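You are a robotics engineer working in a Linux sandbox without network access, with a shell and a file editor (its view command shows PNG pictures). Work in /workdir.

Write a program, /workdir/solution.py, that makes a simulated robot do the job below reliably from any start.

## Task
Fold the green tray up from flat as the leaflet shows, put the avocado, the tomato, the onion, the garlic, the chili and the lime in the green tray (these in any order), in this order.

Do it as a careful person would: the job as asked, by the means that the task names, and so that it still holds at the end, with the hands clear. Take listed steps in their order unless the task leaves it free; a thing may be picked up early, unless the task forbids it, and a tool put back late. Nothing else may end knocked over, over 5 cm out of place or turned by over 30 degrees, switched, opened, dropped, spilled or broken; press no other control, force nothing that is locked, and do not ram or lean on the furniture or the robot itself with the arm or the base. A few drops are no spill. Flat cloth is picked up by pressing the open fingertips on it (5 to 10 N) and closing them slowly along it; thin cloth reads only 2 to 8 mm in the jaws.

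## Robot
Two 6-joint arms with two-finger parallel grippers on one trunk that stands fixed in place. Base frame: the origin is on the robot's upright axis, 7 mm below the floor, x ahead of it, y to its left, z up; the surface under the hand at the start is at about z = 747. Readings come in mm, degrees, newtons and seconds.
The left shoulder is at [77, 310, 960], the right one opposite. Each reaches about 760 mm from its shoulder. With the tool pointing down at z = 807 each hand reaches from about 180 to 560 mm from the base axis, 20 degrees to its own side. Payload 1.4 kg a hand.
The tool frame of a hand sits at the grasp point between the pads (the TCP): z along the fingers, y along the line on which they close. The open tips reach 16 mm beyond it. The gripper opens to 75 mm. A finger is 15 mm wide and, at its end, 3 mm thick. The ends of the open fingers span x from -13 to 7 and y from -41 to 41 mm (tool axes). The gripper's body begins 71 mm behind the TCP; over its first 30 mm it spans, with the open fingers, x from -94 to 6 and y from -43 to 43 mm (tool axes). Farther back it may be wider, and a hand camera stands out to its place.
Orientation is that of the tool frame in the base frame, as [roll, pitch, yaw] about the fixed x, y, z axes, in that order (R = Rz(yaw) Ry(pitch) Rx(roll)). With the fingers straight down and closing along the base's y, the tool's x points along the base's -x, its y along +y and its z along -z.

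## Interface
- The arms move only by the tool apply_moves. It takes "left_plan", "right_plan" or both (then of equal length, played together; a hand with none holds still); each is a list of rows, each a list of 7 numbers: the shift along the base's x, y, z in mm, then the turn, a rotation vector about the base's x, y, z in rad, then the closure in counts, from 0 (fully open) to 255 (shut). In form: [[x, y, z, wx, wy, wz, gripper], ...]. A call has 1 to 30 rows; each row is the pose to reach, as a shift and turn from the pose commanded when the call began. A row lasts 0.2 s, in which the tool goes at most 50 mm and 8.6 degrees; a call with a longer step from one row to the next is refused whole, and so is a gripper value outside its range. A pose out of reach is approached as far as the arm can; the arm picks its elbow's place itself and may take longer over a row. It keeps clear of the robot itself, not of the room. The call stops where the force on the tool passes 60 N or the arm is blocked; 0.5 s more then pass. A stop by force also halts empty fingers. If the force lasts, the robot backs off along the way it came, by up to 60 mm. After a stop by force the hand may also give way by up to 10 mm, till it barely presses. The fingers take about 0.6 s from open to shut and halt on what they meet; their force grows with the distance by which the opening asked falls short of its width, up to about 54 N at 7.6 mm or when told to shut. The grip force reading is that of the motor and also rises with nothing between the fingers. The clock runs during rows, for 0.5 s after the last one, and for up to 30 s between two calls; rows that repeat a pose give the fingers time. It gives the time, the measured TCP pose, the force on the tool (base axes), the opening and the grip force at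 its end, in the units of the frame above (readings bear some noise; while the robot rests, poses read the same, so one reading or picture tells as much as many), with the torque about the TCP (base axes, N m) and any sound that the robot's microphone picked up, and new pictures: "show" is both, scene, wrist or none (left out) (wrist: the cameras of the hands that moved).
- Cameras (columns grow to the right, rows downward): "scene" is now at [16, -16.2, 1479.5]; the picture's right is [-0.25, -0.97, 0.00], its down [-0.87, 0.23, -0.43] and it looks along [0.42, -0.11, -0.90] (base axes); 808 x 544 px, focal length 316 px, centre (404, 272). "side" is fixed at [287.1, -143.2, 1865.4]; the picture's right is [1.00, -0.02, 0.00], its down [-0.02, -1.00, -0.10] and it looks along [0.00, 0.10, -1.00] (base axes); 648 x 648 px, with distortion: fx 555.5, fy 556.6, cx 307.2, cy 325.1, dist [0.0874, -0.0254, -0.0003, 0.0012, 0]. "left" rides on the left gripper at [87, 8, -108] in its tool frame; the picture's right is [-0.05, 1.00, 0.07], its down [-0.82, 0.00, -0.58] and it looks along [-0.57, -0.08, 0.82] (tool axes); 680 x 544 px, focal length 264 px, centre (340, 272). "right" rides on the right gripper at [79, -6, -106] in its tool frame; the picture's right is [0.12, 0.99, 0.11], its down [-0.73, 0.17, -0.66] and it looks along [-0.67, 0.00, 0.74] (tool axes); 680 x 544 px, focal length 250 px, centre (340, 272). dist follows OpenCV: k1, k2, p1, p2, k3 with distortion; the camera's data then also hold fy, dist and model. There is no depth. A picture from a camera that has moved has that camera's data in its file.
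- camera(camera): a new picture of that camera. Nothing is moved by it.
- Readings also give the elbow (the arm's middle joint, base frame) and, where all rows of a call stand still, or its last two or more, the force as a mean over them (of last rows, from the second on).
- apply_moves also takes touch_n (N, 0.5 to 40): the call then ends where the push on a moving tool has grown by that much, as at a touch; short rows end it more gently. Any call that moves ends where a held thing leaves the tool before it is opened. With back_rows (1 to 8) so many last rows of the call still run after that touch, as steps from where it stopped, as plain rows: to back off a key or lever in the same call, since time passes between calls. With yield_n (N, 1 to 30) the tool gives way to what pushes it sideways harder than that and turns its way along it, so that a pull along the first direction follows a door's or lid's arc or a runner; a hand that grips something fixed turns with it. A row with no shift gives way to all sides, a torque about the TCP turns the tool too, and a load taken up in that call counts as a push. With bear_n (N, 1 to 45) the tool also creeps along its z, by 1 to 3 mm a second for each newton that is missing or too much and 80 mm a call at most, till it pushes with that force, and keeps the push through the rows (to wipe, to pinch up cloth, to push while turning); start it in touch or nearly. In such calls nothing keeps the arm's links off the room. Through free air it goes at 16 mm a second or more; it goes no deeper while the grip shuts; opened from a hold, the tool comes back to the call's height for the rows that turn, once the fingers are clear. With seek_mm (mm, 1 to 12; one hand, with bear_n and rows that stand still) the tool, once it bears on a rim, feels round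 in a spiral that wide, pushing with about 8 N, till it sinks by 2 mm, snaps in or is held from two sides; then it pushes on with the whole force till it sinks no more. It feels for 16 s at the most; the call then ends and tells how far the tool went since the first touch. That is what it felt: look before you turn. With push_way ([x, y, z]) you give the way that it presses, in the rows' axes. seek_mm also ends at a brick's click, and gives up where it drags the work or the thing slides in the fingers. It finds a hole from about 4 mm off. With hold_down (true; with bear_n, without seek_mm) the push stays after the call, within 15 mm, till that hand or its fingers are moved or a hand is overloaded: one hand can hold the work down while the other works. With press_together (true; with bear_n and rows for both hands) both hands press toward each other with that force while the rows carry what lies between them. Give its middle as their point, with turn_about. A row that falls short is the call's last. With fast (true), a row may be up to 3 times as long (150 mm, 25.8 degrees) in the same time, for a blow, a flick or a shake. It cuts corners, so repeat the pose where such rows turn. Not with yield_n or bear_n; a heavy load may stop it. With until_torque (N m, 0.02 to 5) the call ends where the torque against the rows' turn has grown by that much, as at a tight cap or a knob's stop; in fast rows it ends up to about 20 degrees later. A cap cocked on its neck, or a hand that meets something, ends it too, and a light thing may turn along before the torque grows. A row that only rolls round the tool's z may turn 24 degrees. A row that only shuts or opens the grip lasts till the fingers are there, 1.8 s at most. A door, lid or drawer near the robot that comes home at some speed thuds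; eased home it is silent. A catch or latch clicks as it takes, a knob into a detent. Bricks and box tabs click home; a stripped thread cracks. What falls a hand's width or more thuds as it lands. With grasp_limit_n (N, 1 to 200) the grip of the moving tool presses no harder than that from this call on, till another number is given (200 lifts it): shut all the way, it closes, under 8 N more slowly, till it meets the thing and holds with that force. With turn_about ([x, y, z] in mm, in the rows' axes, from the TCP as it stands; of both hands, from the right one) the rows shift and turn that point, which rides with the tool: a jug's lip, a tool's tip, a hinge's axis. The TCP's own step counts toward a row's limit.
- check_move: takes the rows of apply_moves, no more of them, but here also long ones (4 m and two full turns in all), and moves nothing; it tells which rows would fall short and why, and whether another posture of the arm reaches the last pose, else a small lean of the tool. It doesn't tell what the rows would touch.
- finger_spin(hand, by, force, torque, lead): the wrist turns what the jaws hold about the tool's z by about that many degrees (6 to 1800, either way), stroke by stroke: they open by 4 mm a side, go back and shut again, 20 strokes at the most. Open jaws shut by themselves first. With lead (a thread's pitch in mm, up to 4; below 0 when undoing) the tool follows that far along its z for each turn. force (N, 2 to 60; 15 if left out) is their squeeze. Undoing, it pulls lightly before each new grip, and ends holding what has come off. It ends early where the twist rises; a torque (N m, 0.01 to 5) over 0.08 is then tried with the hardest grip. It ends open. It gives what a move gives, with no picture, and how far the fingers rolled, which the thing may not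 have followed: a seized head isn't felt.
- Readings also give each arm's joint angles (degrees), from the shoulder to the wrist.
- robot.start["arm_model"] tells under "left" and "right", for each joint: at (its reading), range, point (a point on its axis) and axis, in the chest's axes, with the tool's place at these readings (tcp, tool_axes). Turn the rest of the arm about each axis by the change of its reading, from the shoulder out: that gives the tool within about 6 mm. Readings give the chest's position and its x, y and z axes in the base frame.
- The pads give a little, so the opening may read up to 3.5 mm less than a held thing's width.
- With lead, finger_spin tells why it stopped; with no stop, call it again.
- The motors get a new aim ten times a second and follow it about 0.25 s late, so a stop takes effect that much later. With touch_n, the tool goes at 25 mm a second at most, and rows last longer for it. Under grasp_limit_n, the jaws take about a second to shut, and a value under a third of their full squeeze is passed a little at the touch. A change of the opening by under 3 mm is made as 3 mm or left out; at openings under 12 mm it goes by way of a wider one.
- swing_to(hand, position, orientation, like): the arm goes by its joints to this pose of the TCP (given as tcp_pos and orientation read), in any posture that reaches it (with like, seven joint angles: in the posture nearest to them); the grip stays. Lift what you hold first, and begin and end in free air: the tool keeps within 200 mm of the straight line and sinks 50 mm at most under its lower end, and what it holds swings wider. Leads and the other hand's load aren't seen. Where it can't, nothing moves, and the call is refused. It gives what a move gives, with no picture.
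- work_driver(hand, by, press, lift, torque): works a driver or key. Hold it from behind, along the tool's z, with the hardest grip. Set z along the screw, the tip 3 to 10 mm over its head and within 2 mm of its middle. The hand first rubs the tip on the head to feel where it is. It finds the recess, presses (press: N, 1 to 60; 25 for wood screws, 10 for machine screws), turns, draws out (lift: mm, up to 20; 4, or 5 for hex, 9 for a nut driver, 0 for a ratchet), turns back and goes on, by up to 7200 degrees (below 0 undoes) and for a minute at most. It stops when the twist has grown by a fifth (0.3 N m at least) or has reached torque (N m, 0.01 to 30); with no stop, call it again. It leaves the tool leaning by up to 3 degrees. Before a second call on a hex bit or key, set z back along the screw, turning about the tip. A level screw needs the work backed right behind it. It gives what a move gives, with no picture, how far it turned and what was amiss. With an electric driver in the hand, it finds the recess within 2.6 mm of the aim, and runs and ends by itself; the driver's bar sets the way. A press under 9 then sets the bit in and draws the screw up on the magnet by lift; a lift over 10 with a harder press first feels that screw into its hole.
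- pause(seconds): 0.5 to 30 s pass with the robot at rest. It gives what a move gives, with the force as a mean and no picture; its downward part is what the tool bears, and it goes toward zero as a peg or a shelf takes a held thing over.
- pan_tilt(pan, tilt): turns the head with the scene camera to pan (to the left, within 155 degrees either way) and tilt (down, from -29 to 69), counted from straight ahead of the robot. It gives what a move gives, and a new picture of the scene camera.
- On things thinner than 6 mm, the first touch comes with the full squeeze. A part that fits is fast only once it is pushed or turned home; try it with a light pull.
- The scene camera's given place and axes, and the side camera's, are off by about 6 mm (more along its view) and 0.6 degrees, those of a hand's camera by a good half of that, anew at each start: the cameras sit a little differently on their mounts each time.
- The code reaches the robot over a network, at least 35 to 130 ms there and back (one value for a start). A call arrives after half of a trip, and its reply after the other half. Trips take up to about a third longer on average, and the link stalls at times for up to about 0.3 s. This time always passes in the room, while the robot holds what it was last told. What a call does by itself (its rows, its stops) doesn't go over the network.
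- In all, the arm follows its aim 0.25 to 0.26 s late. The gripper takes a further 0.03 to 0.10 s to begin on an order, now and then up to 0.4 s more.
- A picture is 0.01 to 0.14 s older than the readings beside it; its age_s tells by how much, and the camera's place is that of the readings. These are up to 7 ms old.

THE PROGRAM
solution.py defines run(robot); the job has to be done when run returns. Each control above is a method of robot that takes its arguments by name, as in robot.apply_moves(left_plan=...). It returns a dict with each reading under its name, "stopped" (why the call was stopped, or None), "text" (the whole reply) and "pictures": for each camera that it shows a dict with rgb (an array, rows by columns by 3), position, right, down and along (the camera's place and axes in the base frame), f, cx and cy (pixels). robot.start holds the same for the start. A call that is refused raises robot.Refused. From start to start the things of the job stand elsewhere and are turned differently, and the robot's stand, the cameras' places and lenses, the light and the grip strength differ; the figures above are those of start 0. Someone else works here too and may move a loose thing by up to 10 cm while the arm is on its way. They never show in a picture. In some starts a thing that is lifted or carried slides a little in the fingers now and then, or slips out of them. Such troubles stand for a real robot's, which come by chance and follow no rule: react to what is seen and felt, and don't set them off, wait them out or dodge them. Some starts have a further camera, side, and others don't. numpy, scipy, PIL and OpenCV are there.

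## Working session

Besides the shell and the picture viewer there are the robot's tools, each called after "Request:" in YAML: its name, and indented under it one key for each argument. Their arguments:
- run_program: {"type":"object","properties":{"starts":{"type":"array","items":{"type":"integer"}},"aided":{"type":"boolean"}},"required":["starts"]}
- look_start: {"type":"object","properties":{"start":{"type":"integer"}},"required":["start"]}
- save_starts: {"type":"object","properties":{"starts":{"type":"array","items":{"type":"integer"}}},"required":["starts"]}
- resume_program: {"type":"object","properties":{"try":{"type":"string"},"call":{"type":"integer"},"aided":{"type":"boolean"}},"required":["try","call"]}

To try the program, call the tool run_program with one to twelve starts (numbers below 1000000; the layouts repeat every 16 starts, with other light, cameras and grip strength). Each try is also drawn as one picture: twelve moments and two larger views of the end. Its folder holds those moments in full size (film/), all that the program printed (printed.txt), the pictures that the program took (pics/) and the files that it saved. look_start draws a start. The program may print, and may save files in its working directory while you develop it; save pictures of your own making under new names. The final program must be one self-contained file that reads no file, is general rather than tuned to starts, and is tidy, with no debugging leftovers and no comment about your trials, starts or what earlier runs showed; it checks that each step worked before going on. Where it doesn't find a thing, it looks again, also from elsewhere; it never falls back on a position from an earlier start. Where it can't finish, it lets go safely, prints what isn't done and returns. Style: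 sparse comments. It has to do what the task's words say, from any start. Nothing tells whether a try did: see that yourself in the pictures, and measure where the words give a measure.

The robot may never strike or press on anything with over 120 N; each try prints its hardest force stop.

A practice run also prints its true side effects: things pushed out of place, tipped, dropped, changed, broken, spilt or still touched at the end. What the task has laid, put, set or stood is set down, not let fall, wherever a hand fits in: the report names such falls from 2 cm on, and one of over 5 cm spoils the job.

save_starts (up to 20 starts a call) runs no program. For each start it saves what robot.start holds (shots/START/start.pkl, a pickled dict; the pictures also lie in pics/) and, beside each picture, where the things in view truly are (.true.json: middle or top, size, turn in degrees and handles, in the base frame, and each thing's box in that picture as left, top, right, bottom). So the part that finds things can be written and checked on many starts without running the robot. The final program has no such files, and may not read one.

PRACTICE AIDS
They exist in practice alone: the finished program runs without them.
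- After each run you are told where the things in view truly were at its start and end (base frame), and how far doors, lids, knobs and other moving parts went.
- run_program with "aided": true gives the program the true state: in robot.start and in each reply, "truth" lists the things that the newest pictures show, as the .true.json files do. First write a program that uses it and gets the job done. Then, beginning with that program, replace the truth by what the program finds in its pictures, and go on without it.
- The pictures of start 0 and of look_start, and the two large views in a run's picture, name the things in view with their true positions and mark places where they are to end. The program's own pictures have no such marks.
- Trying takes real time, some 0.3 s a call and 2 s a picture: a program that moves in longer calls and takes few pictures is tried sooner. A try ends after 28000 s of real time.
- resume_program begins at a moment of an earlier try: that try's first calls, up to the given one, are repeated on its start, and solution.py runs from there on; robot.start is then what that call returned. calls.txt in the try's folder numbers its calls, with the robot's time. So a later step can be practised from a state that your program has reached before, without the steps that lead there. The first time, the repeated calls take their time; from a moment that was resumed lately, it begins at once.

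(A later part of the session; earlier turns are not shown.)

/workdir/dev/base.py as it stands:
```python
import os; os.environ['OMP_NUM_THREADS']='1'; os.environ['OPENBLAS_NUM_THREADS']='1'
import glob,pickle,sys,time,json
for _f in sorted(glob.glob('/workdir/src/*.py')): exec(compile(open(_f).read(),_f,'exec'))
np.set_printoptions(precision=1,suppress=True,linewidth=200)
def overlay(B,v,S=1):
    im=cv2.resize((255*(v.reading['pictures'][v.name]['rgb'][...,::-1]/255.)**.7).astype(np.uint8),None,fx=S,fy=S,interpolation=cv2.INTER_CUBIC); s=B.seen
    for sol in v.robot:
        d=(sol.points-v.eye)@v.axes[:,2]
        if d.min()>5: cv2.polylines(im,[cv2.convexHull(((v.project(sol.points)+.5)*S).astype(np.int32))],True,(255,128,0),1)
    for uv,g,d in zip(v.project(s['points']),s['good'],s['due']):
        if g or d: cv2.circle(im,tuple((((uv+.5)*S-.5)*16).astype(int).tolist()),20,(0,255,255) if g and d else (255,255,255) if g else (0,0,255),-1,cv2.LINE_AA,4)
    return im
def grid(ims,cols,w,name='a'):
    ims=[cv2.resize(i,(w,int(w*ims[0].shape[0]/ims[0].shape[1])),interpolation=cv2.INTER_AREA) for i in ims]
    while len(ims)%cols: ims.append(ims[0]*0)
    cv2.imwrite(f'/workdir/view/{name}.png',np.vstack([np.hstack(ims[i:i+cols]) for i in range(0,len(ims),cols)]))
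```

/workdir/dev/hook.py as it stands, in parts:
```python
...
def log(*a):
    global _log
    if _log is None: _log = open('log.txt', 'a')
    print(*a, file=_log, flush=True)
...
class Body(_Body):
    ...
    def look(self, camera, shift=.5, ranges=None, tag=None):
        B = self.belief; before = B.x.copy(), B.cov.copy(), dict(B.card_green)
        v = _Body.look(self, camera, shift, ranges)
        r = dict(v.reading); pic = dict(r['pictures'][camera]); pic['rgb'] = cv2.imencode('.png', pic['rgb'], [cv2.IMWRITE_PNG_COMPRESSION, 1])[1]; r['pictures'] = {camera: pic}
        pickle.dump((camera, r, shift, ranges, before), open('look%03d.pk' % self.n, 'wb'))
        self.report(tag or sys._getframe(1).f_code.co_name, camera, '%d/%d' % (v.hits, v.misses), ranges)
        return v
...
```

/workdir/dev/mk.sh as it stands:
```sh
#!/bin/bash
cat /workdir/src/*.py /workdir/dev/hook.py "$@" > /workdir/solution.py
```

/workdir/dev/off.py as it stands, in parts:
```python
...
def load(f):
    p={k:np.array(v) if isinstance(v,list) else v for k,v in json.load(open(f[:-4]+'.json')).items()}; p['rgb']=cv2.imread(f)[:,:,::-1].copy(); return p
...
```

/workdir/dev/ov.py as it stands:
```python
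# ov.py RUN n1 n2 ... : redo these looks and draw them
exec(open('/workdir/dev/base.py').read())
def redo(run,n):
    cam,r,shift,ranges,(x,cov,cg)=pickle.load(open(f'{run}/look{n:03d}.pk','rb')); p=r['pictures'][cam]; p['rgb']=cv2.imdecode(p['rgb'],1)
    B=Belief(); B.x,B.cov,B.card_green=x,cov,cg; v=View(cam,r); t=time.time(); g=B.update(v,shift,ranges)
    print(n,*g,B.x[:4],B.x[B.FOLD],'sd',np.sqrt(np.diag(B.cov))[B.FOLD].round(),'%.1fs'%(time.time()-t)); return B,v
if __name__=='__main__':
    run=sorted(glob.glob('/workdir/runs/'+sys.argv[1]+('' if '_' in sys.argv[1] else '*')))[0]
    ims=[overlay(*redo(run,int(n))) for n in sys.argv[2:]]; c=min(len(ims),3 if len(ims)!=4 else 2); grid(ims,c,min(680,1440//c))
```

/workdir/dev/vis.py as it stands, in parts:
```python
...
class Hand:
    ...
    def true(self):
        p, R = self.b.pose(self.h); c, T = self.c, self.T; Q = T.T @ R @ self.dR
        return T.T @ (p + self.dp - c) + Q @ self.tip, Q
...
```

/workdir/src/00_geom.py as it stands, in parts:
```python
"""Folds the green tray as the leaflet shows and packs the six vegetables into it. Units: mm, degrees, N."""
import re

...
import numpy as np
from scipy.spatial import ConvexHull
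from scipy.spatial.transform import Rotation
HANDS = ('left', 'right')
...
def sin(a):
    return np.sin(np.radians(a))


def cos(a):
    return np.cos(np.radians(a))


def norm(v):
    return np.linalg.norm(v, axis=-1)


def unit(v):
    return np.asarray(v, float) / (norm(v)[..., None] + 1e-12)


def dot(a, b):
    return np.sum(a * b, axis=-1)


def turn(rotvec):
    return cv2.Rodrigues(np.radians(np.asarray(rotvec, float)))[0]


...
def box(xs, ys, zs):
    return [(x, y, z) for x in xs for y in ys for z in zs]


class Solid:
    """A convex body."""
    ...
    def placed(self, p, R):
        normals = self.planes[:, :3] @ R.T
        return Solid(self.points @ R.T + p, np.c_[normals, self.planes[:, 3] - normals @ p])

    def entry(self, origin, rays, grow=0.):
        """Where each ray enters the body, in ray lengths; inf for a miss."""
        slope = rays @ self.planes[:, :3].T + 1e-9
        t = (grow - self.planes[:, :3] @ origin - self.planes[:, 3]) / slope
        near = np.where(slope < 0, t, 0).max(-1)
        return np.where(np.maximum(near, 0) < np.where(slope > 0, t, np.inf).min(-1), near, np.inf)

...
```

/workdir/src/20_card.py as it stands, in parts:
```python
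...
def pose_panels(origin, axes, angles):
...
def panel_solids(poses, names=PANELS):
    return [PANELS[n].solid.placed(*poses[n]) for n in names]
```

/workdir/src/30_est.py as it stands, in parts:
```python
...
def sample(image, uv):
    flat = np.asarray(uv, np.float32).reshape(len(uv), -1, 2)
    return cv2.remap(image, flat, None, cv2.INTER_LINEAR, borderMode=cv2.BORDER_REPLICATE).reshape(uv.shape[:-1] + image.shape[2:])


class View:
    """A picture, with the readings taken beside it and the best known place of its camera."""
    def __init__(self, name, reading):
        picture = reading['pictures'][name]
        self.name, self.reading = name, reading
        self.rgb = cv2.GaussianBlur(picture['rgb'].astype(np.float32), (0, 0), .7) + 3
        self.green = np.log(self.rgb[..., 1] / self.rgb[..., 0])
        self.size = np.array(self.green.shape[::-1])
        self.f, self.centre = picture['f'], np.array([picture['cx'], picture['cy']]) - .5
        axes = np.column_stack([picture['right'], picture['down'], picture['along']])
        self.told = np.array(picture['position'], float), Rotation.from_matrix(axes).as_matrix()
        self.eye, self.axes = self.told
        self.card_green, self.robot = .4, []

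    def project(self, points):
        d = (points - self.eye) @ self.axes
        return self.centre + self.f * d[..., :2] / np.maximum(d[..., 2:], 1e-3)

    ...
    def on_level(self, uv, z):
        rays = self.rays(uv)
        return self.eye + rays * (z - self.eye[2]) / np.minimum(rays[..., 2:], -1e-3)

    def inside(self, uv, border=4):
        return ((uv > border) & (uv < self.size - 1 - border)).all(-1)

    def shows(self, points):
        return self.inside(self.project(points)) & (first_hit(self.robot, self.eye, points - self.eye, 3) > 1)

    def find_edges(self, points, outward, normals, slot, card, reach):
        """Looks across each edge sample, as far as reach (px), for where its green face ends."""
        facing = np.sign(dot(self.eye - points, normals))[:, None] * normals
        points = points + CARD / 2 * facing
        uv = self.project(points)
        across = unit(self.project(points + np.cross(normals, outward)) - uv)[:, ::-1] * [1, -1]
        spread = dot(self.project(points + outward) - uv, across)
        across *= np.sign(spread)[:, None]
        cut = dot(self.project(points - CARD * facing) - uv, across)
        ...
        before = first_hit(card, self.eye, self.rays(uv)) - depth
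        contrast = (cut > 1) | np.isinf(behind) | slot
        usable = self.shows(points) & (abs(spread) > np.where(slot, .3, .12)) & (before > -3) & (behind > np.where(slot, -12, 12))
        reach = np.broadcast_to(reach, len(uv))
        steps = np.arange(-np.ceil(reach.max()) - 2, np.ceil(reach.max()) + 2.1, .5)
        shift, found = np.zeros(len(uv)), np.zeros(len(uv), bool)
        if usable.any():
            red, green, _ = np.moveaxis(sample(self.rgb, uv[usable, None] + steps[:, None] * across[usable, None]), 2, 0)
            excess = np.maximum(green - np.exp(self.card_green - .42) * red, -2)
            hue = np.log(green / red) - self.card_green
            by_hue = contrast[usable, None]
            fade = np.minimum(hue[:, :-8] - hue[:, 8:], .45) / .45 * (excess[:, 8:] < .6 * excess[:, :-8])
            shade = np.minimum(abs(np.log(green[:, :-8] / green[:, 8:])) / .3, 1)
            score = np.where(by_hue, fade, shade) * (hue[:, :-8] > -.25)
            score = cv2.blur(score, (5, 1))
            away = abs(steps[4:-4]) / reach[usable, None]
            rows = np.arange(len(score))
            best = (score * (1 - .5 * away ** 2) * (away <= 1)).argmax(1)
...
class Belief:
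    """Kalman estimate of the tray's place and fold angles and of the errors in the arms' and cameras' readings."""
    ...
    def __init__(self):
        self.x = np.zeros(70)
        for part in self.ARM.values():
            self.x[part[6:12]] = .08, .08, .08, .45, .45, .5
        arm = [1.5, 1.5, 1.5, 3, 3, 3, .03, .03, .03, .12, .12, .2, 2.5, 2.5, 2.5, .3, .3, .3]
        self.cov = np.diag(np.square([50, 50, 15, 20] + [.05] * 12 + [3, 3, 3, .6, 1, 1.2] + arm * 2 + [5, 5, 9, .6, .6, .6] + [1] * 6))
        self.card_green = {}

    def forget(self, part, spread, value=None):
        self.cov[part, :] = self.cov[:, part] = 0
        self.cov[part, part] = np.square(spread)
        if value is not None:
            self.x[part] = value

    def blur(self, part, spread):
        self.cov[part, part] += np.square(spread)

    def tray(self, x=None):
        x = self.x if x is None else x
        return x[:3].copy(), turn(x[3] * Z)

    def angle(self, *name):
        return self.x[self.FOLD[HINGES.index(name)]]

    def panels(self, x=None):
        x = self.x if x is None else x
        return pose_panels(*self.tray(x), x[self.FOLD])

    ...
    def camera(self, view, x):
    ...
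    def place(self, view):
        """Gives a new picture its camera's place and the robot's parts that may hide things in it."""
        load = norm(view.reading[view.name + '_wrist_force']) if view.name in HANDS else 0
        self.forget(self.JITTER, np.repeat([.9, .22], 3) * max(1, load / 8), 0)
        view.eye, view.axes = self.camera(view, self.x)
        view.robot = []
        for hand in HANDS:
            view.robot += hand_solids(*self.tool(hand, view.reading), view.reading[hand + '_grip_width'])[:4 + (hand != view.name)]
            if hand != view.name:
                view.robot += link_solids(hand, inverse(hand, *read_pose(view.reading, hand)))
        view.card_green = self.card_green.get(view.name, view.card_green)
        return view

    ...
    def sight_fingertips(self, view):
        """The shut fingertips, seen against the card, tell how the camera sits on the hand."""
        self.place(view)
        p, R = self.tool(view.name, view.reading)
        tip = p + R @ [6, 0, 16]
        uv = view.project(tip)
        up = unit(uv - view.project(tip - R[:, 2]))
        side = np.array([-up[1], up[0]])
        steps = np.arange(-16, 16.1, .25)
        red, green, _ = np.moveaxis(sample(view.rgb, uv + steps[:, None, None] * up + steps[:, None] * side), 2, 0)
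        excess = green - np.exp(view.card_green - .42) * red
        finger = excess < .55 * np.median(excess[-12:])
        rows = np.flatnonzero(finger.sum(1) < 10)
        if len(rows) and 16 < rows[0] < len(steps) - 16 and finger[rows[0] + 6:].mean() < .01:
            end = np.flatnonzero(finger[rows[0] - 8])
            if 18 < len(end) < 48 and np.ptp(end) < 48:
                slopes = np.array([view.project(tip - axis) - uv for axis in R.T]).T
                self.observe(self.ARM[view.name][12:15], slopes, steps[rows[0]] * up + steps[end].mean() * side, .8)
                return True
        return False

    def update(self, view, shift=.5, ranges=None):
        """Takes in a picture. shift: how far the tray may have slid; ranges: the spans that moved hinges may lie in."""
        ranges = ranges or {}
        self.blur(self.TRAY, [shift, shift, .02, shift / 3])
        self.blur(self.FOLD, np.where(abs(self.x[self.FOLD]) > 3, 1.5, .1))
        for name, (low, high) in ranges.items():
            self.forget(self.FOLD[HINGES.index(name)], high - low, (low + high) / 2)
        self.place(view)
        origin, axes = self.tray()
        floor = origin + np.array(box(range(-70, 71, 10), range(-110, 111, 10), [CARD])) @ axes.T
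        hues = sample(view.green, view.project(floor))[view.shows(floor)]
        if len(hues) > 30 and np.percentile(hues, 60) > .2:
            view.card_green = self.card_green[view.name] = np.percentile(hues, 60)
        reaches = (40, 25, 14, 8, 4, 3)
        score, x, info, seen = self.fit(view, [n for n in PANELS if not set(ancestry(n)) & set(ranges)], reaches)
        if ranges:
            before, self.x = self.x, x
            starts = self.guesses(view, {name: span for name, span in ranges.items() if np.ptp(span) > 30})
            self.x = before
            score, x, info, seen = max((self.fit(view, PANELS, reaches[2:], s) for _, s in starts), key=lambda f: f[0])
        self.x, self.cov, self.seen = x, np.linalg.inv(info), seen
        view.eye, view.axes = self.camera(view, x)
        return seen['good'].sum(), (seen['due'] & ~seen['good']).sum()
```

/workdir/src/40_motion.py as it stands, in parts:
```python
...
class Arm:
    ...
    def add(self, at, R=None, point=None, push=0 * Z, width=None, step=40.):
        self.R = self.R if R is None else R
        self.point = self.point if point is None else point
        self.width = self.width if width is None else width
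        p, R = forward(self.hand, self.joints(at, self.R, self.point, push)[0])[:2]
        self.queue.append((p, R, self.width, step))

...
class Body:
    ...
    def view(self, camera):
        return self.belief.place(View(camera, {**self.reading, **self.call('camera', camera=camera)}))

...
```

View /workdir/view/a.png

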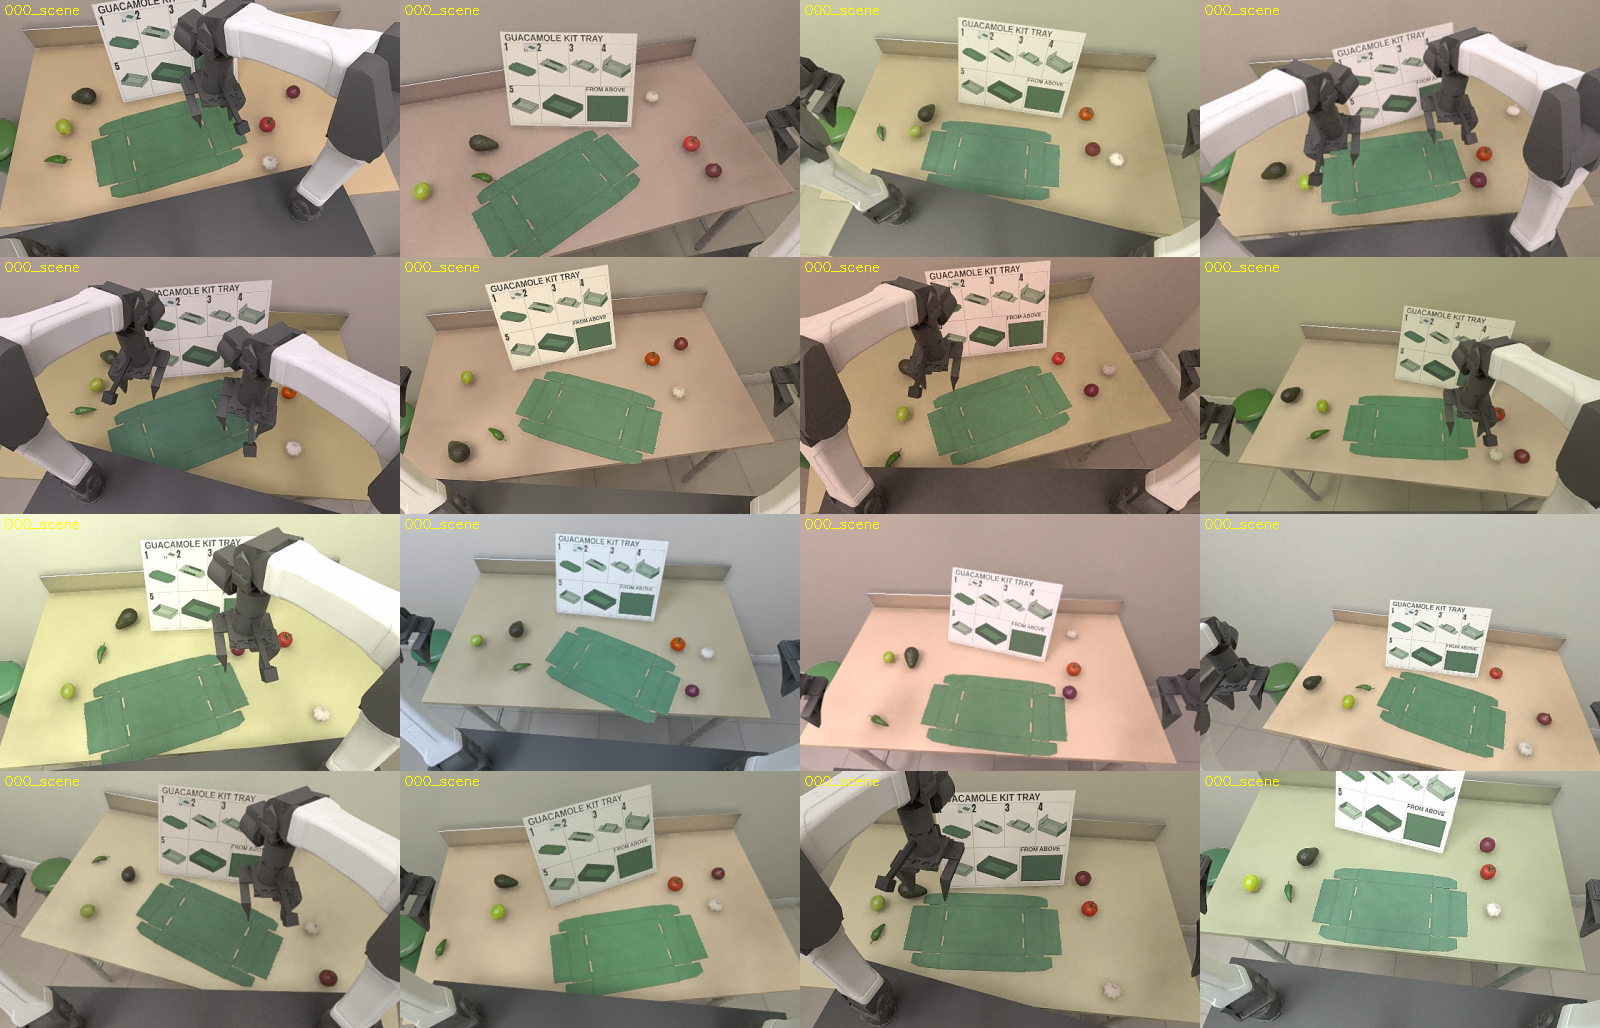

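```bash
cd /workdir && cat > dev/shots.py <<'EOF'
exec(open('/workdir/dev/base.py').read())
def shot(st):
    s=pickle.load(open(f'/workdir/shots/{st}/start.pkl','rb')); d={}
    for f in glob.glob(f'/workdir/shots/{st}/pics/*.true.json'):
        for t in json.load(open(f))['things']: d[t['name']]=t
    return s,d
VEG=('avocado','lime','chili','tomato','onion','garlic')
EOF
cat > /tmp/t.py <<'EOF'
exec(open('/workdir/dev/shots.py').read())
with open('/workdir/runs/052_start0/state2.pk','rb') as f:
    try:
        while 1: k,st=pickle.load(f)
    except EOFError: pass
print(st[1]['leaflet'])
C={n:[] for n in VEG+('table',)}; sizes=set()
for i in range(32):
    s,d=shot(i); sizes.add(tuple(d['green tray']['size']))
    if 'leaflet' in d: print(i,d['leaflet'])
    B=Belief(); v=B.place(View('scene',s)); t=d['green tray']; o=np.array(t['centre']); R=turn((t['yaw']+90)*Z)
    P=o+np.array(box(range(-120,121,10),range(-200,201,10),[0]))@R.T; card=np.median(np.log(sample(v.rgb,v.project(P))[v.shows(P)]),0)
    P=o+np.array(box(range(-120,121,10),(-270,270),[0])+box([160],range(-200,201,10),[0]))@R.T; C['table'].append(np.median(np.log(sample(v.rgb,v.project(P))[v.shows(P)]),0)-card)
    B.x[:4]=[*o[:2],742,(t['yaw']+180)%180-90]; B.update(v); off=v.project(B.x[:3])-v.project(o)
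    for n in VEG:
        if n in d and v.shows(np.array([d[n]['centre']]))[0]:
            uv=v.project(np.array(d[n]['centre']))+off; r=1 if n=='chili' else 4
            C[n].append(np.median(np.log(sample(v.rgb,uv+np.array(box(range(-r,r+1),range(-r,r+1),[0]))[:,:2])),0)-card)
print(sizes); np.set_printoptions(precision=2)
for n,c in C.items():
    c=np.array(c); f=np.c_[c[:,0]-c[:,1],c[:,2]-c[:,1],c[:,1]]; print(n,len(c),*np.percentile(f,[5,50,95],axis=0).T)
ims=[]
for i in (17,18,21,25,26,27):
    s,d=shot(i); im=s['pictures']['scene']['rgb'][...,::-1]; ims.append(im[60:290,230:530])
grid(ims,3,500)
EOF
python3 /tmp/t.py
```

```text
{'name': 'leaflet', 'centre': [654.0, -95.0, 880.0], 'size': [420.0, 193.0, 265.0], 'yaw': -89.0, 'tilt': 0, 'foot_top_z': [747.0, 1012.0]}
{(266.0, 173.0, 3.0)}
avocado 28 [0.3  0.36 0.47] [-0.17  0.01  0.12] [-0.95 -0.69 -0.4 ]
lime 27 [0.19 0.29 0.39] [-1.21 -0.75 -0.47] [0.16 0.33 0.49]
chili 28 [-0.11 -0.    0.14] [-0.57 -0.33 -0.14] [-0.31 -0.05  0.14]
tomato 23 [1.21 1.39 1.55] [-0.86 -0.17  0.27] [-0.88 -0.68 -0.44]
onion 26 [0.93 1.04 1.22] [0.25 0.4  0.68] [-1.14 -0.83 -0.52]
garlic 29 [0.41 0.47 0.55] [0.13 0.24 0.33] [0.29 0.46 0.63]
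table 32 [0.38 0.5  0.61] [-0.11  0.09  0.22] [0.26 0.35 0.56]
```

View /workdir/view/a.png

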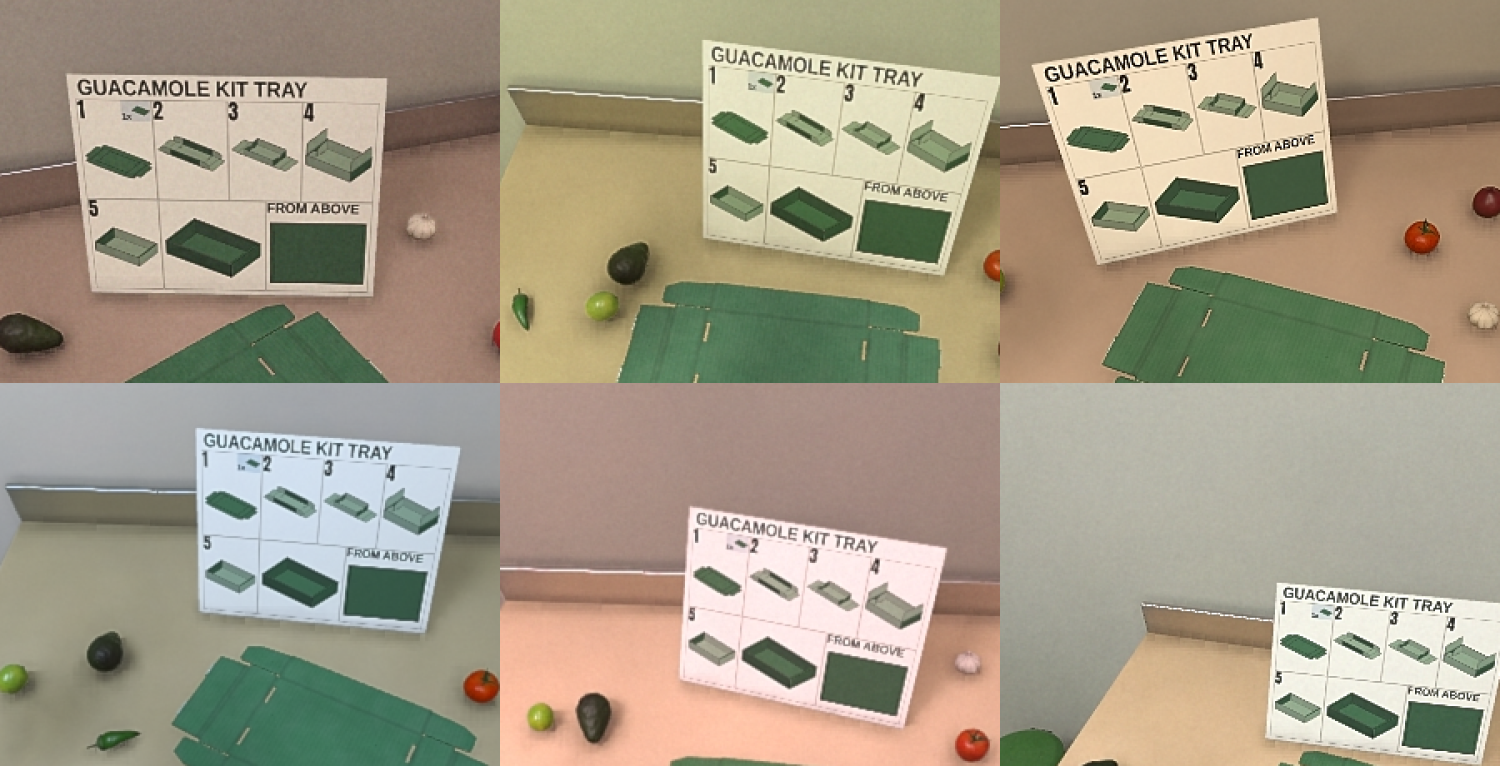

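```bash
cd /workdir && cat > /tmp/t.py <<'EOF'
exec(open('/workdir/dev/shots.py').read())
from scipy.optimize import least_squares
ims=[]
for i,c,o in ((17,[(67,73),(387,79),(373,295),(91,291)],(0,0)),(21,[(1032,64),(1317,18),(1337,212),(1098,264)],(1000,0)),(25,[(196,429),(459,447),(425,633),(199,611)],(0,383.3)),(26,[(690,507),(946,547),(903,727),(680,679)],(500,383.3))):
    s,d=shot(i); B=Belief(); v=B.place(View('scene',s)); t=d['green tray']; B.x[:4]=[*t['centre'][:2],742,(t['yaw']+180)%180-90]; B.update(v)
    uv=(np.array(c)-o+.5)*.6-.5+[230,60]
    def P(p,q): return np.array([p[0],p[1],B.x[2]])+(q[...,:1]*Y+q[...,1:]*np.array([sin(p[3]),0,cos(p[3])]))@turn(p[2]*Z).T
    r=least_squares(lambda p:(v.project(P(p,np.array([(p[5],p[4]),(-p[5],p[4]),(-p[5],0),(p[5],0)])))-uv).ravel(),[600,0,0,25,297,210]); print(i,r.x,r.fun,B.x[2],t['centre'])
    g=np.stack(np.meshgrid(np.arange(210,-210,-1.),np.arange(r.x[4],0,-1.)),-1); im=sample(s['pictures']['scene']['rgb'],v.project(P(r.x,g)))[::-1][:280][::-1,:,::-1].copy()
    im[::-20,10::20]=(0,0,255); im[::-100]=(0,0,255); im[:,10::100]=(0,0,255); ims.append(im)
grid(ims[:2],2,630)
EOF
python3 /tmp/t.py
```

```text
17 [701.7 -51.  -13.3  30.6 304.  215.1] [-0.   0.7 -0.1 -0.7  0.1  0.6  0.  -0.6] 743.538125523092 [446.0, 11.0, 746.0]
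21 [710.2 152.3  20.2  29.9 304.6 213. ] [ 0.3 -0.   0.1 -0.1 -0.2 -0.2 -0.3  0.3] 731.435352757109 [444.0, 46.0, 738.0]
25 [750.   16.4  -2.4  30.5 305.7 214.8] [ 0.1 -0.3  0.1  0.3 -0.1 -0.4 -0.2  0.4] 728.3972156278655 [453.0, -19.0, 737.0]
26 [705.5  55.3 -12.   29.  306.6 214.2] [ 0.  -0.1 -0.1  0.   0.1  0.   0.   0. ] 738.5658149461639 [402.0, 30.0, 750.0]
```

View /workdir/view/a.png

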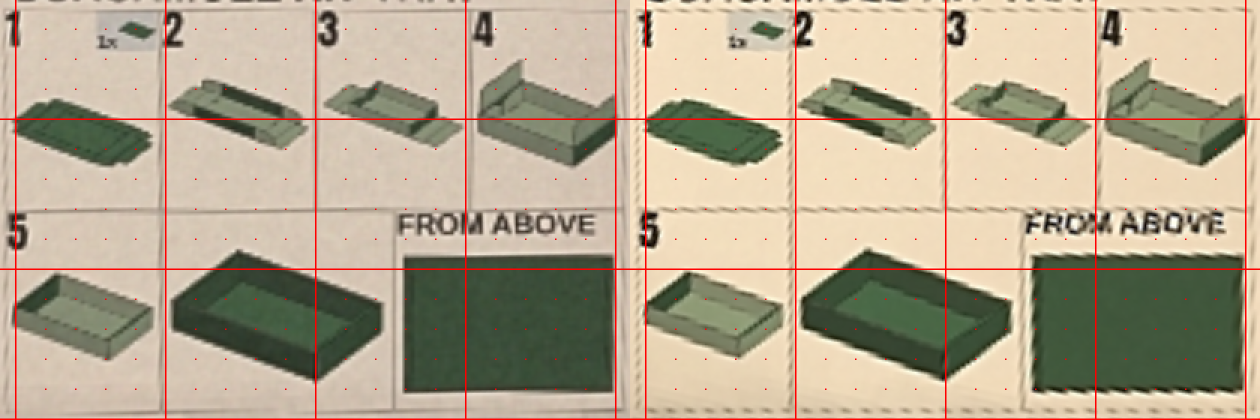

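```bash
cd /workdir && python3 - <<'EOF'
s=open('src/30_est.py').read()
s=s.replace("""        self.green = np.log(self.rgb[..., 1] / self.rgb[..., 0])
        self.size = np.array(self.green.shape[::-1])
""","""        self.colour = np.log(self.rgb) @ np.float32([[1, 0, 0], [-1, -1, 1], [0, 1, 0]])  # redness, blueness, brightness
        self.size = np.array(self.rgb.shape[1::-1])
""")
s=s.replace("self.card_green, self.robot = .4, []","self.card, self.robot = np.array([-.4, -.3, 4.5]), []")
s=s.replace("np.exp(self.card_green - .42)","np.exp(-self.card[0] - .42)").replace("np.log(green / red) - self.card_green","np.log(green / red) + self.card[0]")
s=s.replace("np.exp(view.card_green - .42)","np.exp(-view.card[0] - .42)")
s=s.replace("self.card_green = {}","self.card = {}").replace("view.card_green = self.card_green.get(view.name, view.card_green)","view.card = self.card.get(view.name, view.card)")
s=s.replace("""        hues = sample(view.green, view.project(floor))[view.shows(floor)]
        if len(hues) > 30 and np.percentile(hues, 60) > .2:
            view.card_green = self.card_green[view.name] = np.percentile(hues, 60)
""","""        colours = sample(view.colour, view.project(floor))[view.shows(floor)]
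        if len(colours) > 30 and np.percentile(colours[:, 0], 40) < -.2:
            view.card = self.card[view.name] = np.percentile(colours, 40, axis=0)
""")
s=s.replace("""    def find_edges(self""","""    def cover(self, solids, grow):
        \"\"\"The pixels that show these bodies.\"\"\"
        uv = np.stack(np.meshgrid(*(np.arange(.5, n, 2) for n in self.size)), -1)
        rays, covered = self.rays(uv), np.zeros(uv.shape[:2], bool)
        for solid in solids:
            corners, depth = self.project(solid.points), ((solid.points - self.eye) @ self.axes[:, 2]).min()
            margin = 3 * grow * self.f / depth if depth > 10 else np.inf
            near = ((uv > corners.min(0) - margin) & (uv < corners.max(0) + margin)).all(-1)
            covered[near] |= np.isfinite(solid.entry(self.eye, rays[near], grow))
        return covered.repeat(2, 0).repeat(2, 1)[:self.size[1], :self.size[0]]

    def find_edges(self""")
open('src/30_est.py','w').write(s)
s=open('dev/hook.py').read().replace('card_green','card'); open('dev/hook.py','w').write(s)
s=open('dev/ov.py').read().replace('card_green','card'); open('dev/ov.py','w').write(s)
EOF
cat > src/50_scene.py <<'EOF'
# ---------------------------------------------------------------- the table and the things on it

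# Half length, half width, height over width; redness and blueness beside the card's, brightness beside the table's.
KINDS = {'avocado': (44, 28, .95, (.36, 0, -1.05)), 'tomato': (27, 27, .78, (1.39, -.17, -1)),
         'onion': (27, 26, 1, (1.04, .4, -1.15)), 'lime': (27, 23, .96, (.29, -.75, 0)),
         'garlic': (23, 23, .8, (.47, .24, .1)), 'chili': (40, 12, .85, (0, -.36, -.4))}
LEAFLET_UP = np.array([sin(30), 0, cos(30)])
LEAFLET = Solid([y * Y + v * LEAFLET_UP for y in (-214, 214) for v in (0, 306)] + box([190], (-214, 214), [0]))
LEAFLET_INK = np.array([y * Y + v * LEAFLET_UP for y, v in ((-128.5, 64), (25, 71), (155, 193))])


def disc(radius):
    return cv2.getStructuringElement(cv2.MORPH_ELLIPSE, (2 * int(radius) + 1,) * 2)


def search_tray(belief, view):
    """Finds the tray, as far as it is folded, anywhere in a picture of the head camera."""
    level, pitch = belief.x[2], 6
    xs, ys = np.arange(-60, 1000, pitch), np.arange(-750, 751, pitch)
    plane = np.reshape(box(xs, ys, [level]), (len(xs), len(ys), 3))
    red = sample(view.colour[..., 0], view.project(plane))
    card = np.percentile(red[40:-50, 60:-60], 8)
    green = (np.clip((card + .24 - red) / .1, -1, 1) * view.shows(plane)).astype(np.float32)
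    best = -np.inf, None
    for yaw in range(-90, 90, 2):
        shape = np.zeros((101, 101), np.uint8)
        for solid in panel_solids(pose_panels(belief.x[:3], turn(yaw * Z), belief.x[belief.FOLD])):
            flat = (view.on_level(view.project(solid.points), level) - belief.x[:3])[:, 1::-1] / pitch + 50
            cv2.fillConvexPoly(shape, cv2.convexHull(flat.round().astype(np.int32)), 1)
        pattern = 2 * shape.astype(np.float32) - cv2.dilate(shape, disc(5))
        _, score, _, (col, row) = cv2.minMaxLoc(cv2.matchTemplate(green, pattern, cv2.TM_CCORR))
        best = max(best, (score / abs(pattern).sum(), (xs[row + 50], ys[col + 50], yaw)))
    if best[0] > .4:
        belief.forget(belief.TRAY[[0, 1, 3]], [25, 25, 6], best[1])
    return best[0] > .4


def find_leaflet(view, level):
    """The leaflet's board, placed by its three dark green drawings."""
    ink = cv2.erode((view.colour[..., 0] < view.card[0] + .24).astype(np.uint8), disc(1))
    _, _, stats, centres = cv2.connectedComponentsWithStats(ink)
    areas = stats[:, cv2.CC_STAT_AREA] * (stats[:, cv2.CC_STAT_AREA] < 5000)
    triples = np.reshape(list(itertools.permutations(centres[areas >= max(60, np.sort(areas)[-12:][0])], 3)), (-1, 3, 2))
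    seen = view.on_level(triples, level + LEAFLET_INK[:, 2:]) @ [1, 1j, 0]
    drawn = LEAFLET_INK @ [1, 1j, 0]
    spin = np.exp(1j * np.angle(seen @ np.conj(drawn - drawn.mean())))
    feet = seen - spin[:, None] * drawn
    error = feet.std(1) + 100 * (spin.real < .3)
    if error.min(initial=np.inf) < 15:
        foot = feet[error.argmin()].mean()
        return LEAFLET.placed(np.array([foot.real, foot.imag, level]), turn(np.angle(spin[error.argmin()], deg=True) * Z))


def find_table_edge(belief, view):
    """The table's near edge as a direction into the table and its distance along that."""
    origin, axes = belief.tray()
    corners = origin + np.array(box((-125, 125), (-200, 200), [0])) @ axes.T
    back, along, edges = np.arange(0, 260, 2.), np.arange(-350, 351, 10.), []
    for yaw in np.arange(-35, 35.1, .5):
        inward, sideways, _ = turn(yaw * Z).T
        start = origin + ((corners - origin) @ inward).min() * inward
        colours = sample(view.colour, view.project(start - back[:, None, None] * inward + along[:, None] * sideways))
        step = np.percentile(norm(colours[4:] - colours[:-4]), 35, axis=1) * np.exp(-back[2:-2] / 60)
        edges.append((step.max(), inward, start @ inward - back[2 + step.argmax()]))
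    return max(edges, key=lambda e: e[0])[1:]


class Thing:
    """A vegetable, taken as an ellipsoid that lies on a level."""

    def __init__(self, name, shape, level):
        x, y, self.yaw, a, b = shape
        self.name, self.radii = name, np.array([a, b, b * KINDS[name][2]])
        self.centre, self.axes = np.array([x, y, level + self.radii[2]]), turn(self.yaw * Z)

    def extent(self, direction):
        return norm(direction @ self.axes * self.radii)

    def gap(self, points):
        d = points - self.centre
        return norm(d) * (1 - 1 / (norm(d @ self.axes / self.radii) + 1e-9))

    def graze(self, eye, rays):
        """By how much each ray misses the surface."""
        start, way = ((v @ self.axes) / self.radii for v in (eye - self.centre, rays))
        return self.gap(eye - rays * (way @ start / dot(way, way))[:, None])


def fit_thing(view, name, outline, level):
    a, b, ratio, _ = KINDS[name]
    rays, flat = view.rays(outline), view.on_level(outline, level + b * ratio) @ [1, 1j, 0]
    yaw = np.angle(((flat - flat.mean()) ** 2).sum(), deg=True) / 2

    def misfit(shape):
        return np.r_[Thing(name, shape, level).graze(view.eye, rays), (shape[3] - a) / 2, (shape[4] - b) / 2, (shape[2] - yaw) / 100]

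    fit = least_squares(misfit, [flat.mean().real, flat.mean().imag, yaw, a + 1, b], loss='soft_l1', f_scale=1.5, max_nfev=25)
    thing = Thing(name, fit.x, level)
    thing.doubt = np.mean(abs(fit.fun[:-3])) / 5 + 2 * abs(np.log(abs(fit.x[3:]) / [a, b])).sum()
    return thing


class Tabletop:
    """A picture, prepared for finding vegetables on the table."""

    def __init__(self, view, belief, leaflet):
        self.view, self.level = view, belief.x[2]
        self.hidden = view.cover(view.robot + [leaflet], 5) | view.cover(panel_solids(belief.panels()), 3)
        self.colour = view.colour - np.float32([*view.card[:2], 0])
        uv = np.stack(np.meshgrid(*(np.arange(0, n, 4) for n in view.size)), -1)
        spots, small = view.on_level(uv, self.level) - belief.x[:3], self.colour[::4, ::4]
        plain = ~self.hidden[::4, ::4] & (abs(spots[..., 0] - 150) < 450) & (abs(spots[..., 1]) < 800)
        sure = plain & (abs(spots[..., 0] - 120) < 220) & (abs(spots[..., 1]) < 520)
        self.table = usual = np.median(small[sure] if sure.sum() > 300 else small.reshape(-1, 3), axis=0)
        for tolerance, span in ((.1, 8), (.06, 5)):
            weights = (plain & (norm((small - self.table) * [1, 1, .35]) < tolerance)).astype(np.float32)[..., None]
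            sums = cv2.GaussianBlur(np.dstack([(small - usual) * weights, weights]), (0, 0), span * (2 if view.name in HANDS else 1))
            self.table = usual + sums[..., :3] / (sums[..., 3:] + .01)
        self.table = cv2.resize(self.table, tuple(view.size))
        self.change = (self.colour - self.table) * np.float32([1, 1, .4])
        self.bare = norm(cv2.blur(self.change, (3, 3))) < .12

    def patches(self, name):
        if name == 'garlic':
            return cv2.blur(self.change @ np.float32([0, 1.4, 1.5]), (3, 3)) > .07
        way = (np.float32(KINDS[name][3]) - self.table * np.float32([1, 1, 0])) * np.float32([1, 1, .4])
        share = dot(self.change, way) / dot(way, way)
        return (share > .55) & (share * norm(way) > .8 * norm(self.change))

    def find(self, name):
        view, (a, b, _, colour) = self.view, KINDS[name]
        grain = 3 if view.name in HANDS else 1
        mask = (self.patches(name) & ~self.hidden).astype(np.uint8)
        mask = cv2.morphologyEx(cv2.morphologyEx(mask, cv2.MORPH_CLOSE, disc(grain)), cv2.MORPH_OPEN, disc(grain))
        masked, found = cv2.dilate(self.hidden.astype(np.uint8), disc(3)), []
        for contour in cv2.findContours(mask, cv2.RETR_EXTERNAL, cv2.CHAIN_APPROX_NONE)[0]:
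            outline = contour[::max(1, len(contour) // 50), 0]
            middle = outline.mean(0)
            at = view.on_level(middle, self.level + b)
            scale = view.f / ((at - view.eye) @ view.axes[:, 2])
            free = view.inside(outline) & (masked[outline[:, 1], outline[:, 0]] == 0)
            if not (.2 < cv2.contourArea(contour) / (np.pi * a * b * scale ** 2) < 3.5 and free.mean() > .35
                    and 120 < at[0] < 950 and abs(at[1]) < 900):
                continue
            ring = outline + 14 * scale * unit(outline - middle)
            ring = ring[view.inside(ring, 0)].astype(int)[:, ::-1].T
            bare = self.bare[tuple(ring)].sum() / max((~self.hidden[tuple(ring)]).sum(), 1)
            tint = np.median(sample(self.colour, (outline + middle) / 2), axis=0)[:2] - colour[:2]
            if bare > .35:
                thing = fit_thing(view, name, (outline + .5 * unit(outline - middle))[free], self.level)
                thing.doubt += max(1 - bare, 0) + norm(tint * [1, .5]) / (.2 + .25 * norm(np.subtract(colour[:2], (.45, .1))))
                found.append(thing)
        return min((t for t in found if t.doubt < 2.5), key=lambda t: t.doubt, default=None)


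EOF
sed -i 's/^import re$/import itertools\nimport re/; s/^from scipy.spatial import ConvexHull/from scipy.optimize import least_squares\nfrom scipy.spatial import ConvexHull/' src/00_geom.py
cat > dev/tscene.py <<'EOF'
exec(open('/workdir/dev/shots.py').read())
def draw(v,B,leaf,edge,things):
    im=v.reading['pictures'][v.name]['rgb'][...,::-1].copy()
    if leaf: cv2.polylines(im,[cv2.convexHull(v.project(leaf.points).round().astype(np.int32))],True,(255,0,0),1)
    if edge: cv2.polylines(im,[v.project(np.array([edge[0]*edge[1]+k*np.cross(Z,edge[0])+B.x[2]*Z for k in(-500,500)])).round().astype(np.int32)],False,(0,0,255),1)
    S=unit(np.random.randn(600,3))
    for t in things:
        if t: cv2.polylines(im,[cv2.convexHull((v.project(t.centre+S*t.radii@t.axes.T)*16).astype(np.int32))],True,(255,0,255),1,cv2.LINE_AA,4); cv2.putText(im,t.name[0],tuple((v.project(t.centre)+12).astype(int).tolist()),0,.5,(255,255,0))
    return im
if __name__=='__main__':
  ims=[]; E={n:[] for n in VEG}; edges=[]
  for i in eval(sys.argv[1]):
    s,d=shot(i); B=Belief(); B.x[:3]=400,0,742; v=B.place(View('scene',s)); t=d['green tray']; t0=time.time(); msg=[]
    ok=search_tray(B,v); h=B.update(v); off=B.x[:3]-t['centre']+1.5*Z
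    if not ok or norm(off[:2])>25: msg.append(('tray',ok,off,h))
    leaf=find_leaflet(v,B.x[2]); edge=find_table_edge(B,v); edges.append('%d:%d/%d'%(i,edge[1]-off[0],np.degrees(np.arcsin(edge[0][1]))))
    T=Tabletop(v,B,leaf or LEAFLET); th={n:T.find(n) for n in VEG}
    for n,g in th.items():
        if n not in d: continue
        c=np.array(d[n]['centre']); vis=v.shows(c+np.array(box((-25,25),(-25,25),[0]))).all()
        if g and norm((g.centre-c-off)[:2])<35: E[n].append([*(g.centre-c-off)[:2],*(2*g.radii-d[n]['size'])[:2],g.doubt])
        elif vis: msg.append((n,g and (g.centre.round(),round(g.doubt,1))))
    if msg: print(i,'' if leaf else 'noleaf',*msg); ims.append(draw(v,B,leaf,edge,th.values())[40:460,100:720])
  print('%.1fs'%(time.time()-t0),*edges[:32])
  for n in VEG: print(n,len(E[n]),np.mean(E[n],0),np.std(E[n],0),np.abs(E[n]).max(0))
  if ims: grid(ims[:9],3,500)
EOF
python3 dev/tscene.py "range(32)"
```

```text
2  ('tomato', (array([ 452., -243.,  745.]), np.float64(0.9)))
7 noleaf ('avocado', None)
10  ('tomato', (array([ 486., -234.,  768.]), np.float64(1.3)))
12 noleaf ('chili', None)
14  ('tomato', None)
18  ('tomato', (array([ 452., -243.,  752.]), np.float64(1.1)))
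21  ('tomato', (array([ 802., -315.,  752.]), np.float64(0.9)))
25  ('tray', np.True_, array([25.2, -5.3, -6.9]), (np.int64(493), np.int64(35))) ('chili', (array([427., 649., 742.]), np.float64(1.8)))
27  ('tray', np.True_, array([25.6, -3.3, -3.3]), (np.int64(467), np.int64(36)))
28 noleaf ('chili', None)
30  ('tomato', (array([ 670., -120.,  764.]), np.float64(1.0)))
1.5s 0:186/0 1:252/5 2:188/1 3:195/-1 4:156/12 5:245/9 6:194/14 7:276/-7 8:184/1 9:289/-21 10:252/0 11:293/-12 12:188/0 13:181/1 14:189/0 15:264/1 16:186/0 17:252/4 18:189/1 19:196/-2 20:213/34 21:245/9 22:190/0 23:278/-6 24:184/1 25:290/-23 26:249/1 27:293/-13 28:190/0 29:187/5 30:191/0 31:266/1
avocado 25 [-2.2 -0.2 -6.3 -1.3  1.3] [6.2 5.9 9.5 3.5 0.3] [14.7 11.  20.7 11.9  2.1]
lime 26 [ 0.7  2.7 -3.9  0.1  1. ] [3.4 2.7 8.3 2.5 0.4] [10.8 10.5 20.4  5.9  1.9]
chili 25 [ -0.9   1.8 -25.   -4.5   1.7] [3.1 2.5 5.1 1.7 0.3] [ 7.6  8.2 41.8  7.2  2.3]
tomato 15 [ 1.3 -2.5  0.2 -2.7  1.1] [3.7 3.6 3.9 3.3 0.5] [ 8.2 13.6  7.2 14.2  2.4]
onion 25 [-2.3 -0.1 -5.  -3.   1.2] [3.  2.2 3.  2.2 0.3] [ 9.9  7.7 12.2  6.5  2.1]
garlic 28 [ 0.9 -2.  -4.6 -4.8  0.9] [4.5 2.5 6.1 7.5 0.5] [14.4 10.7 16.1 27.6  2.5]
```

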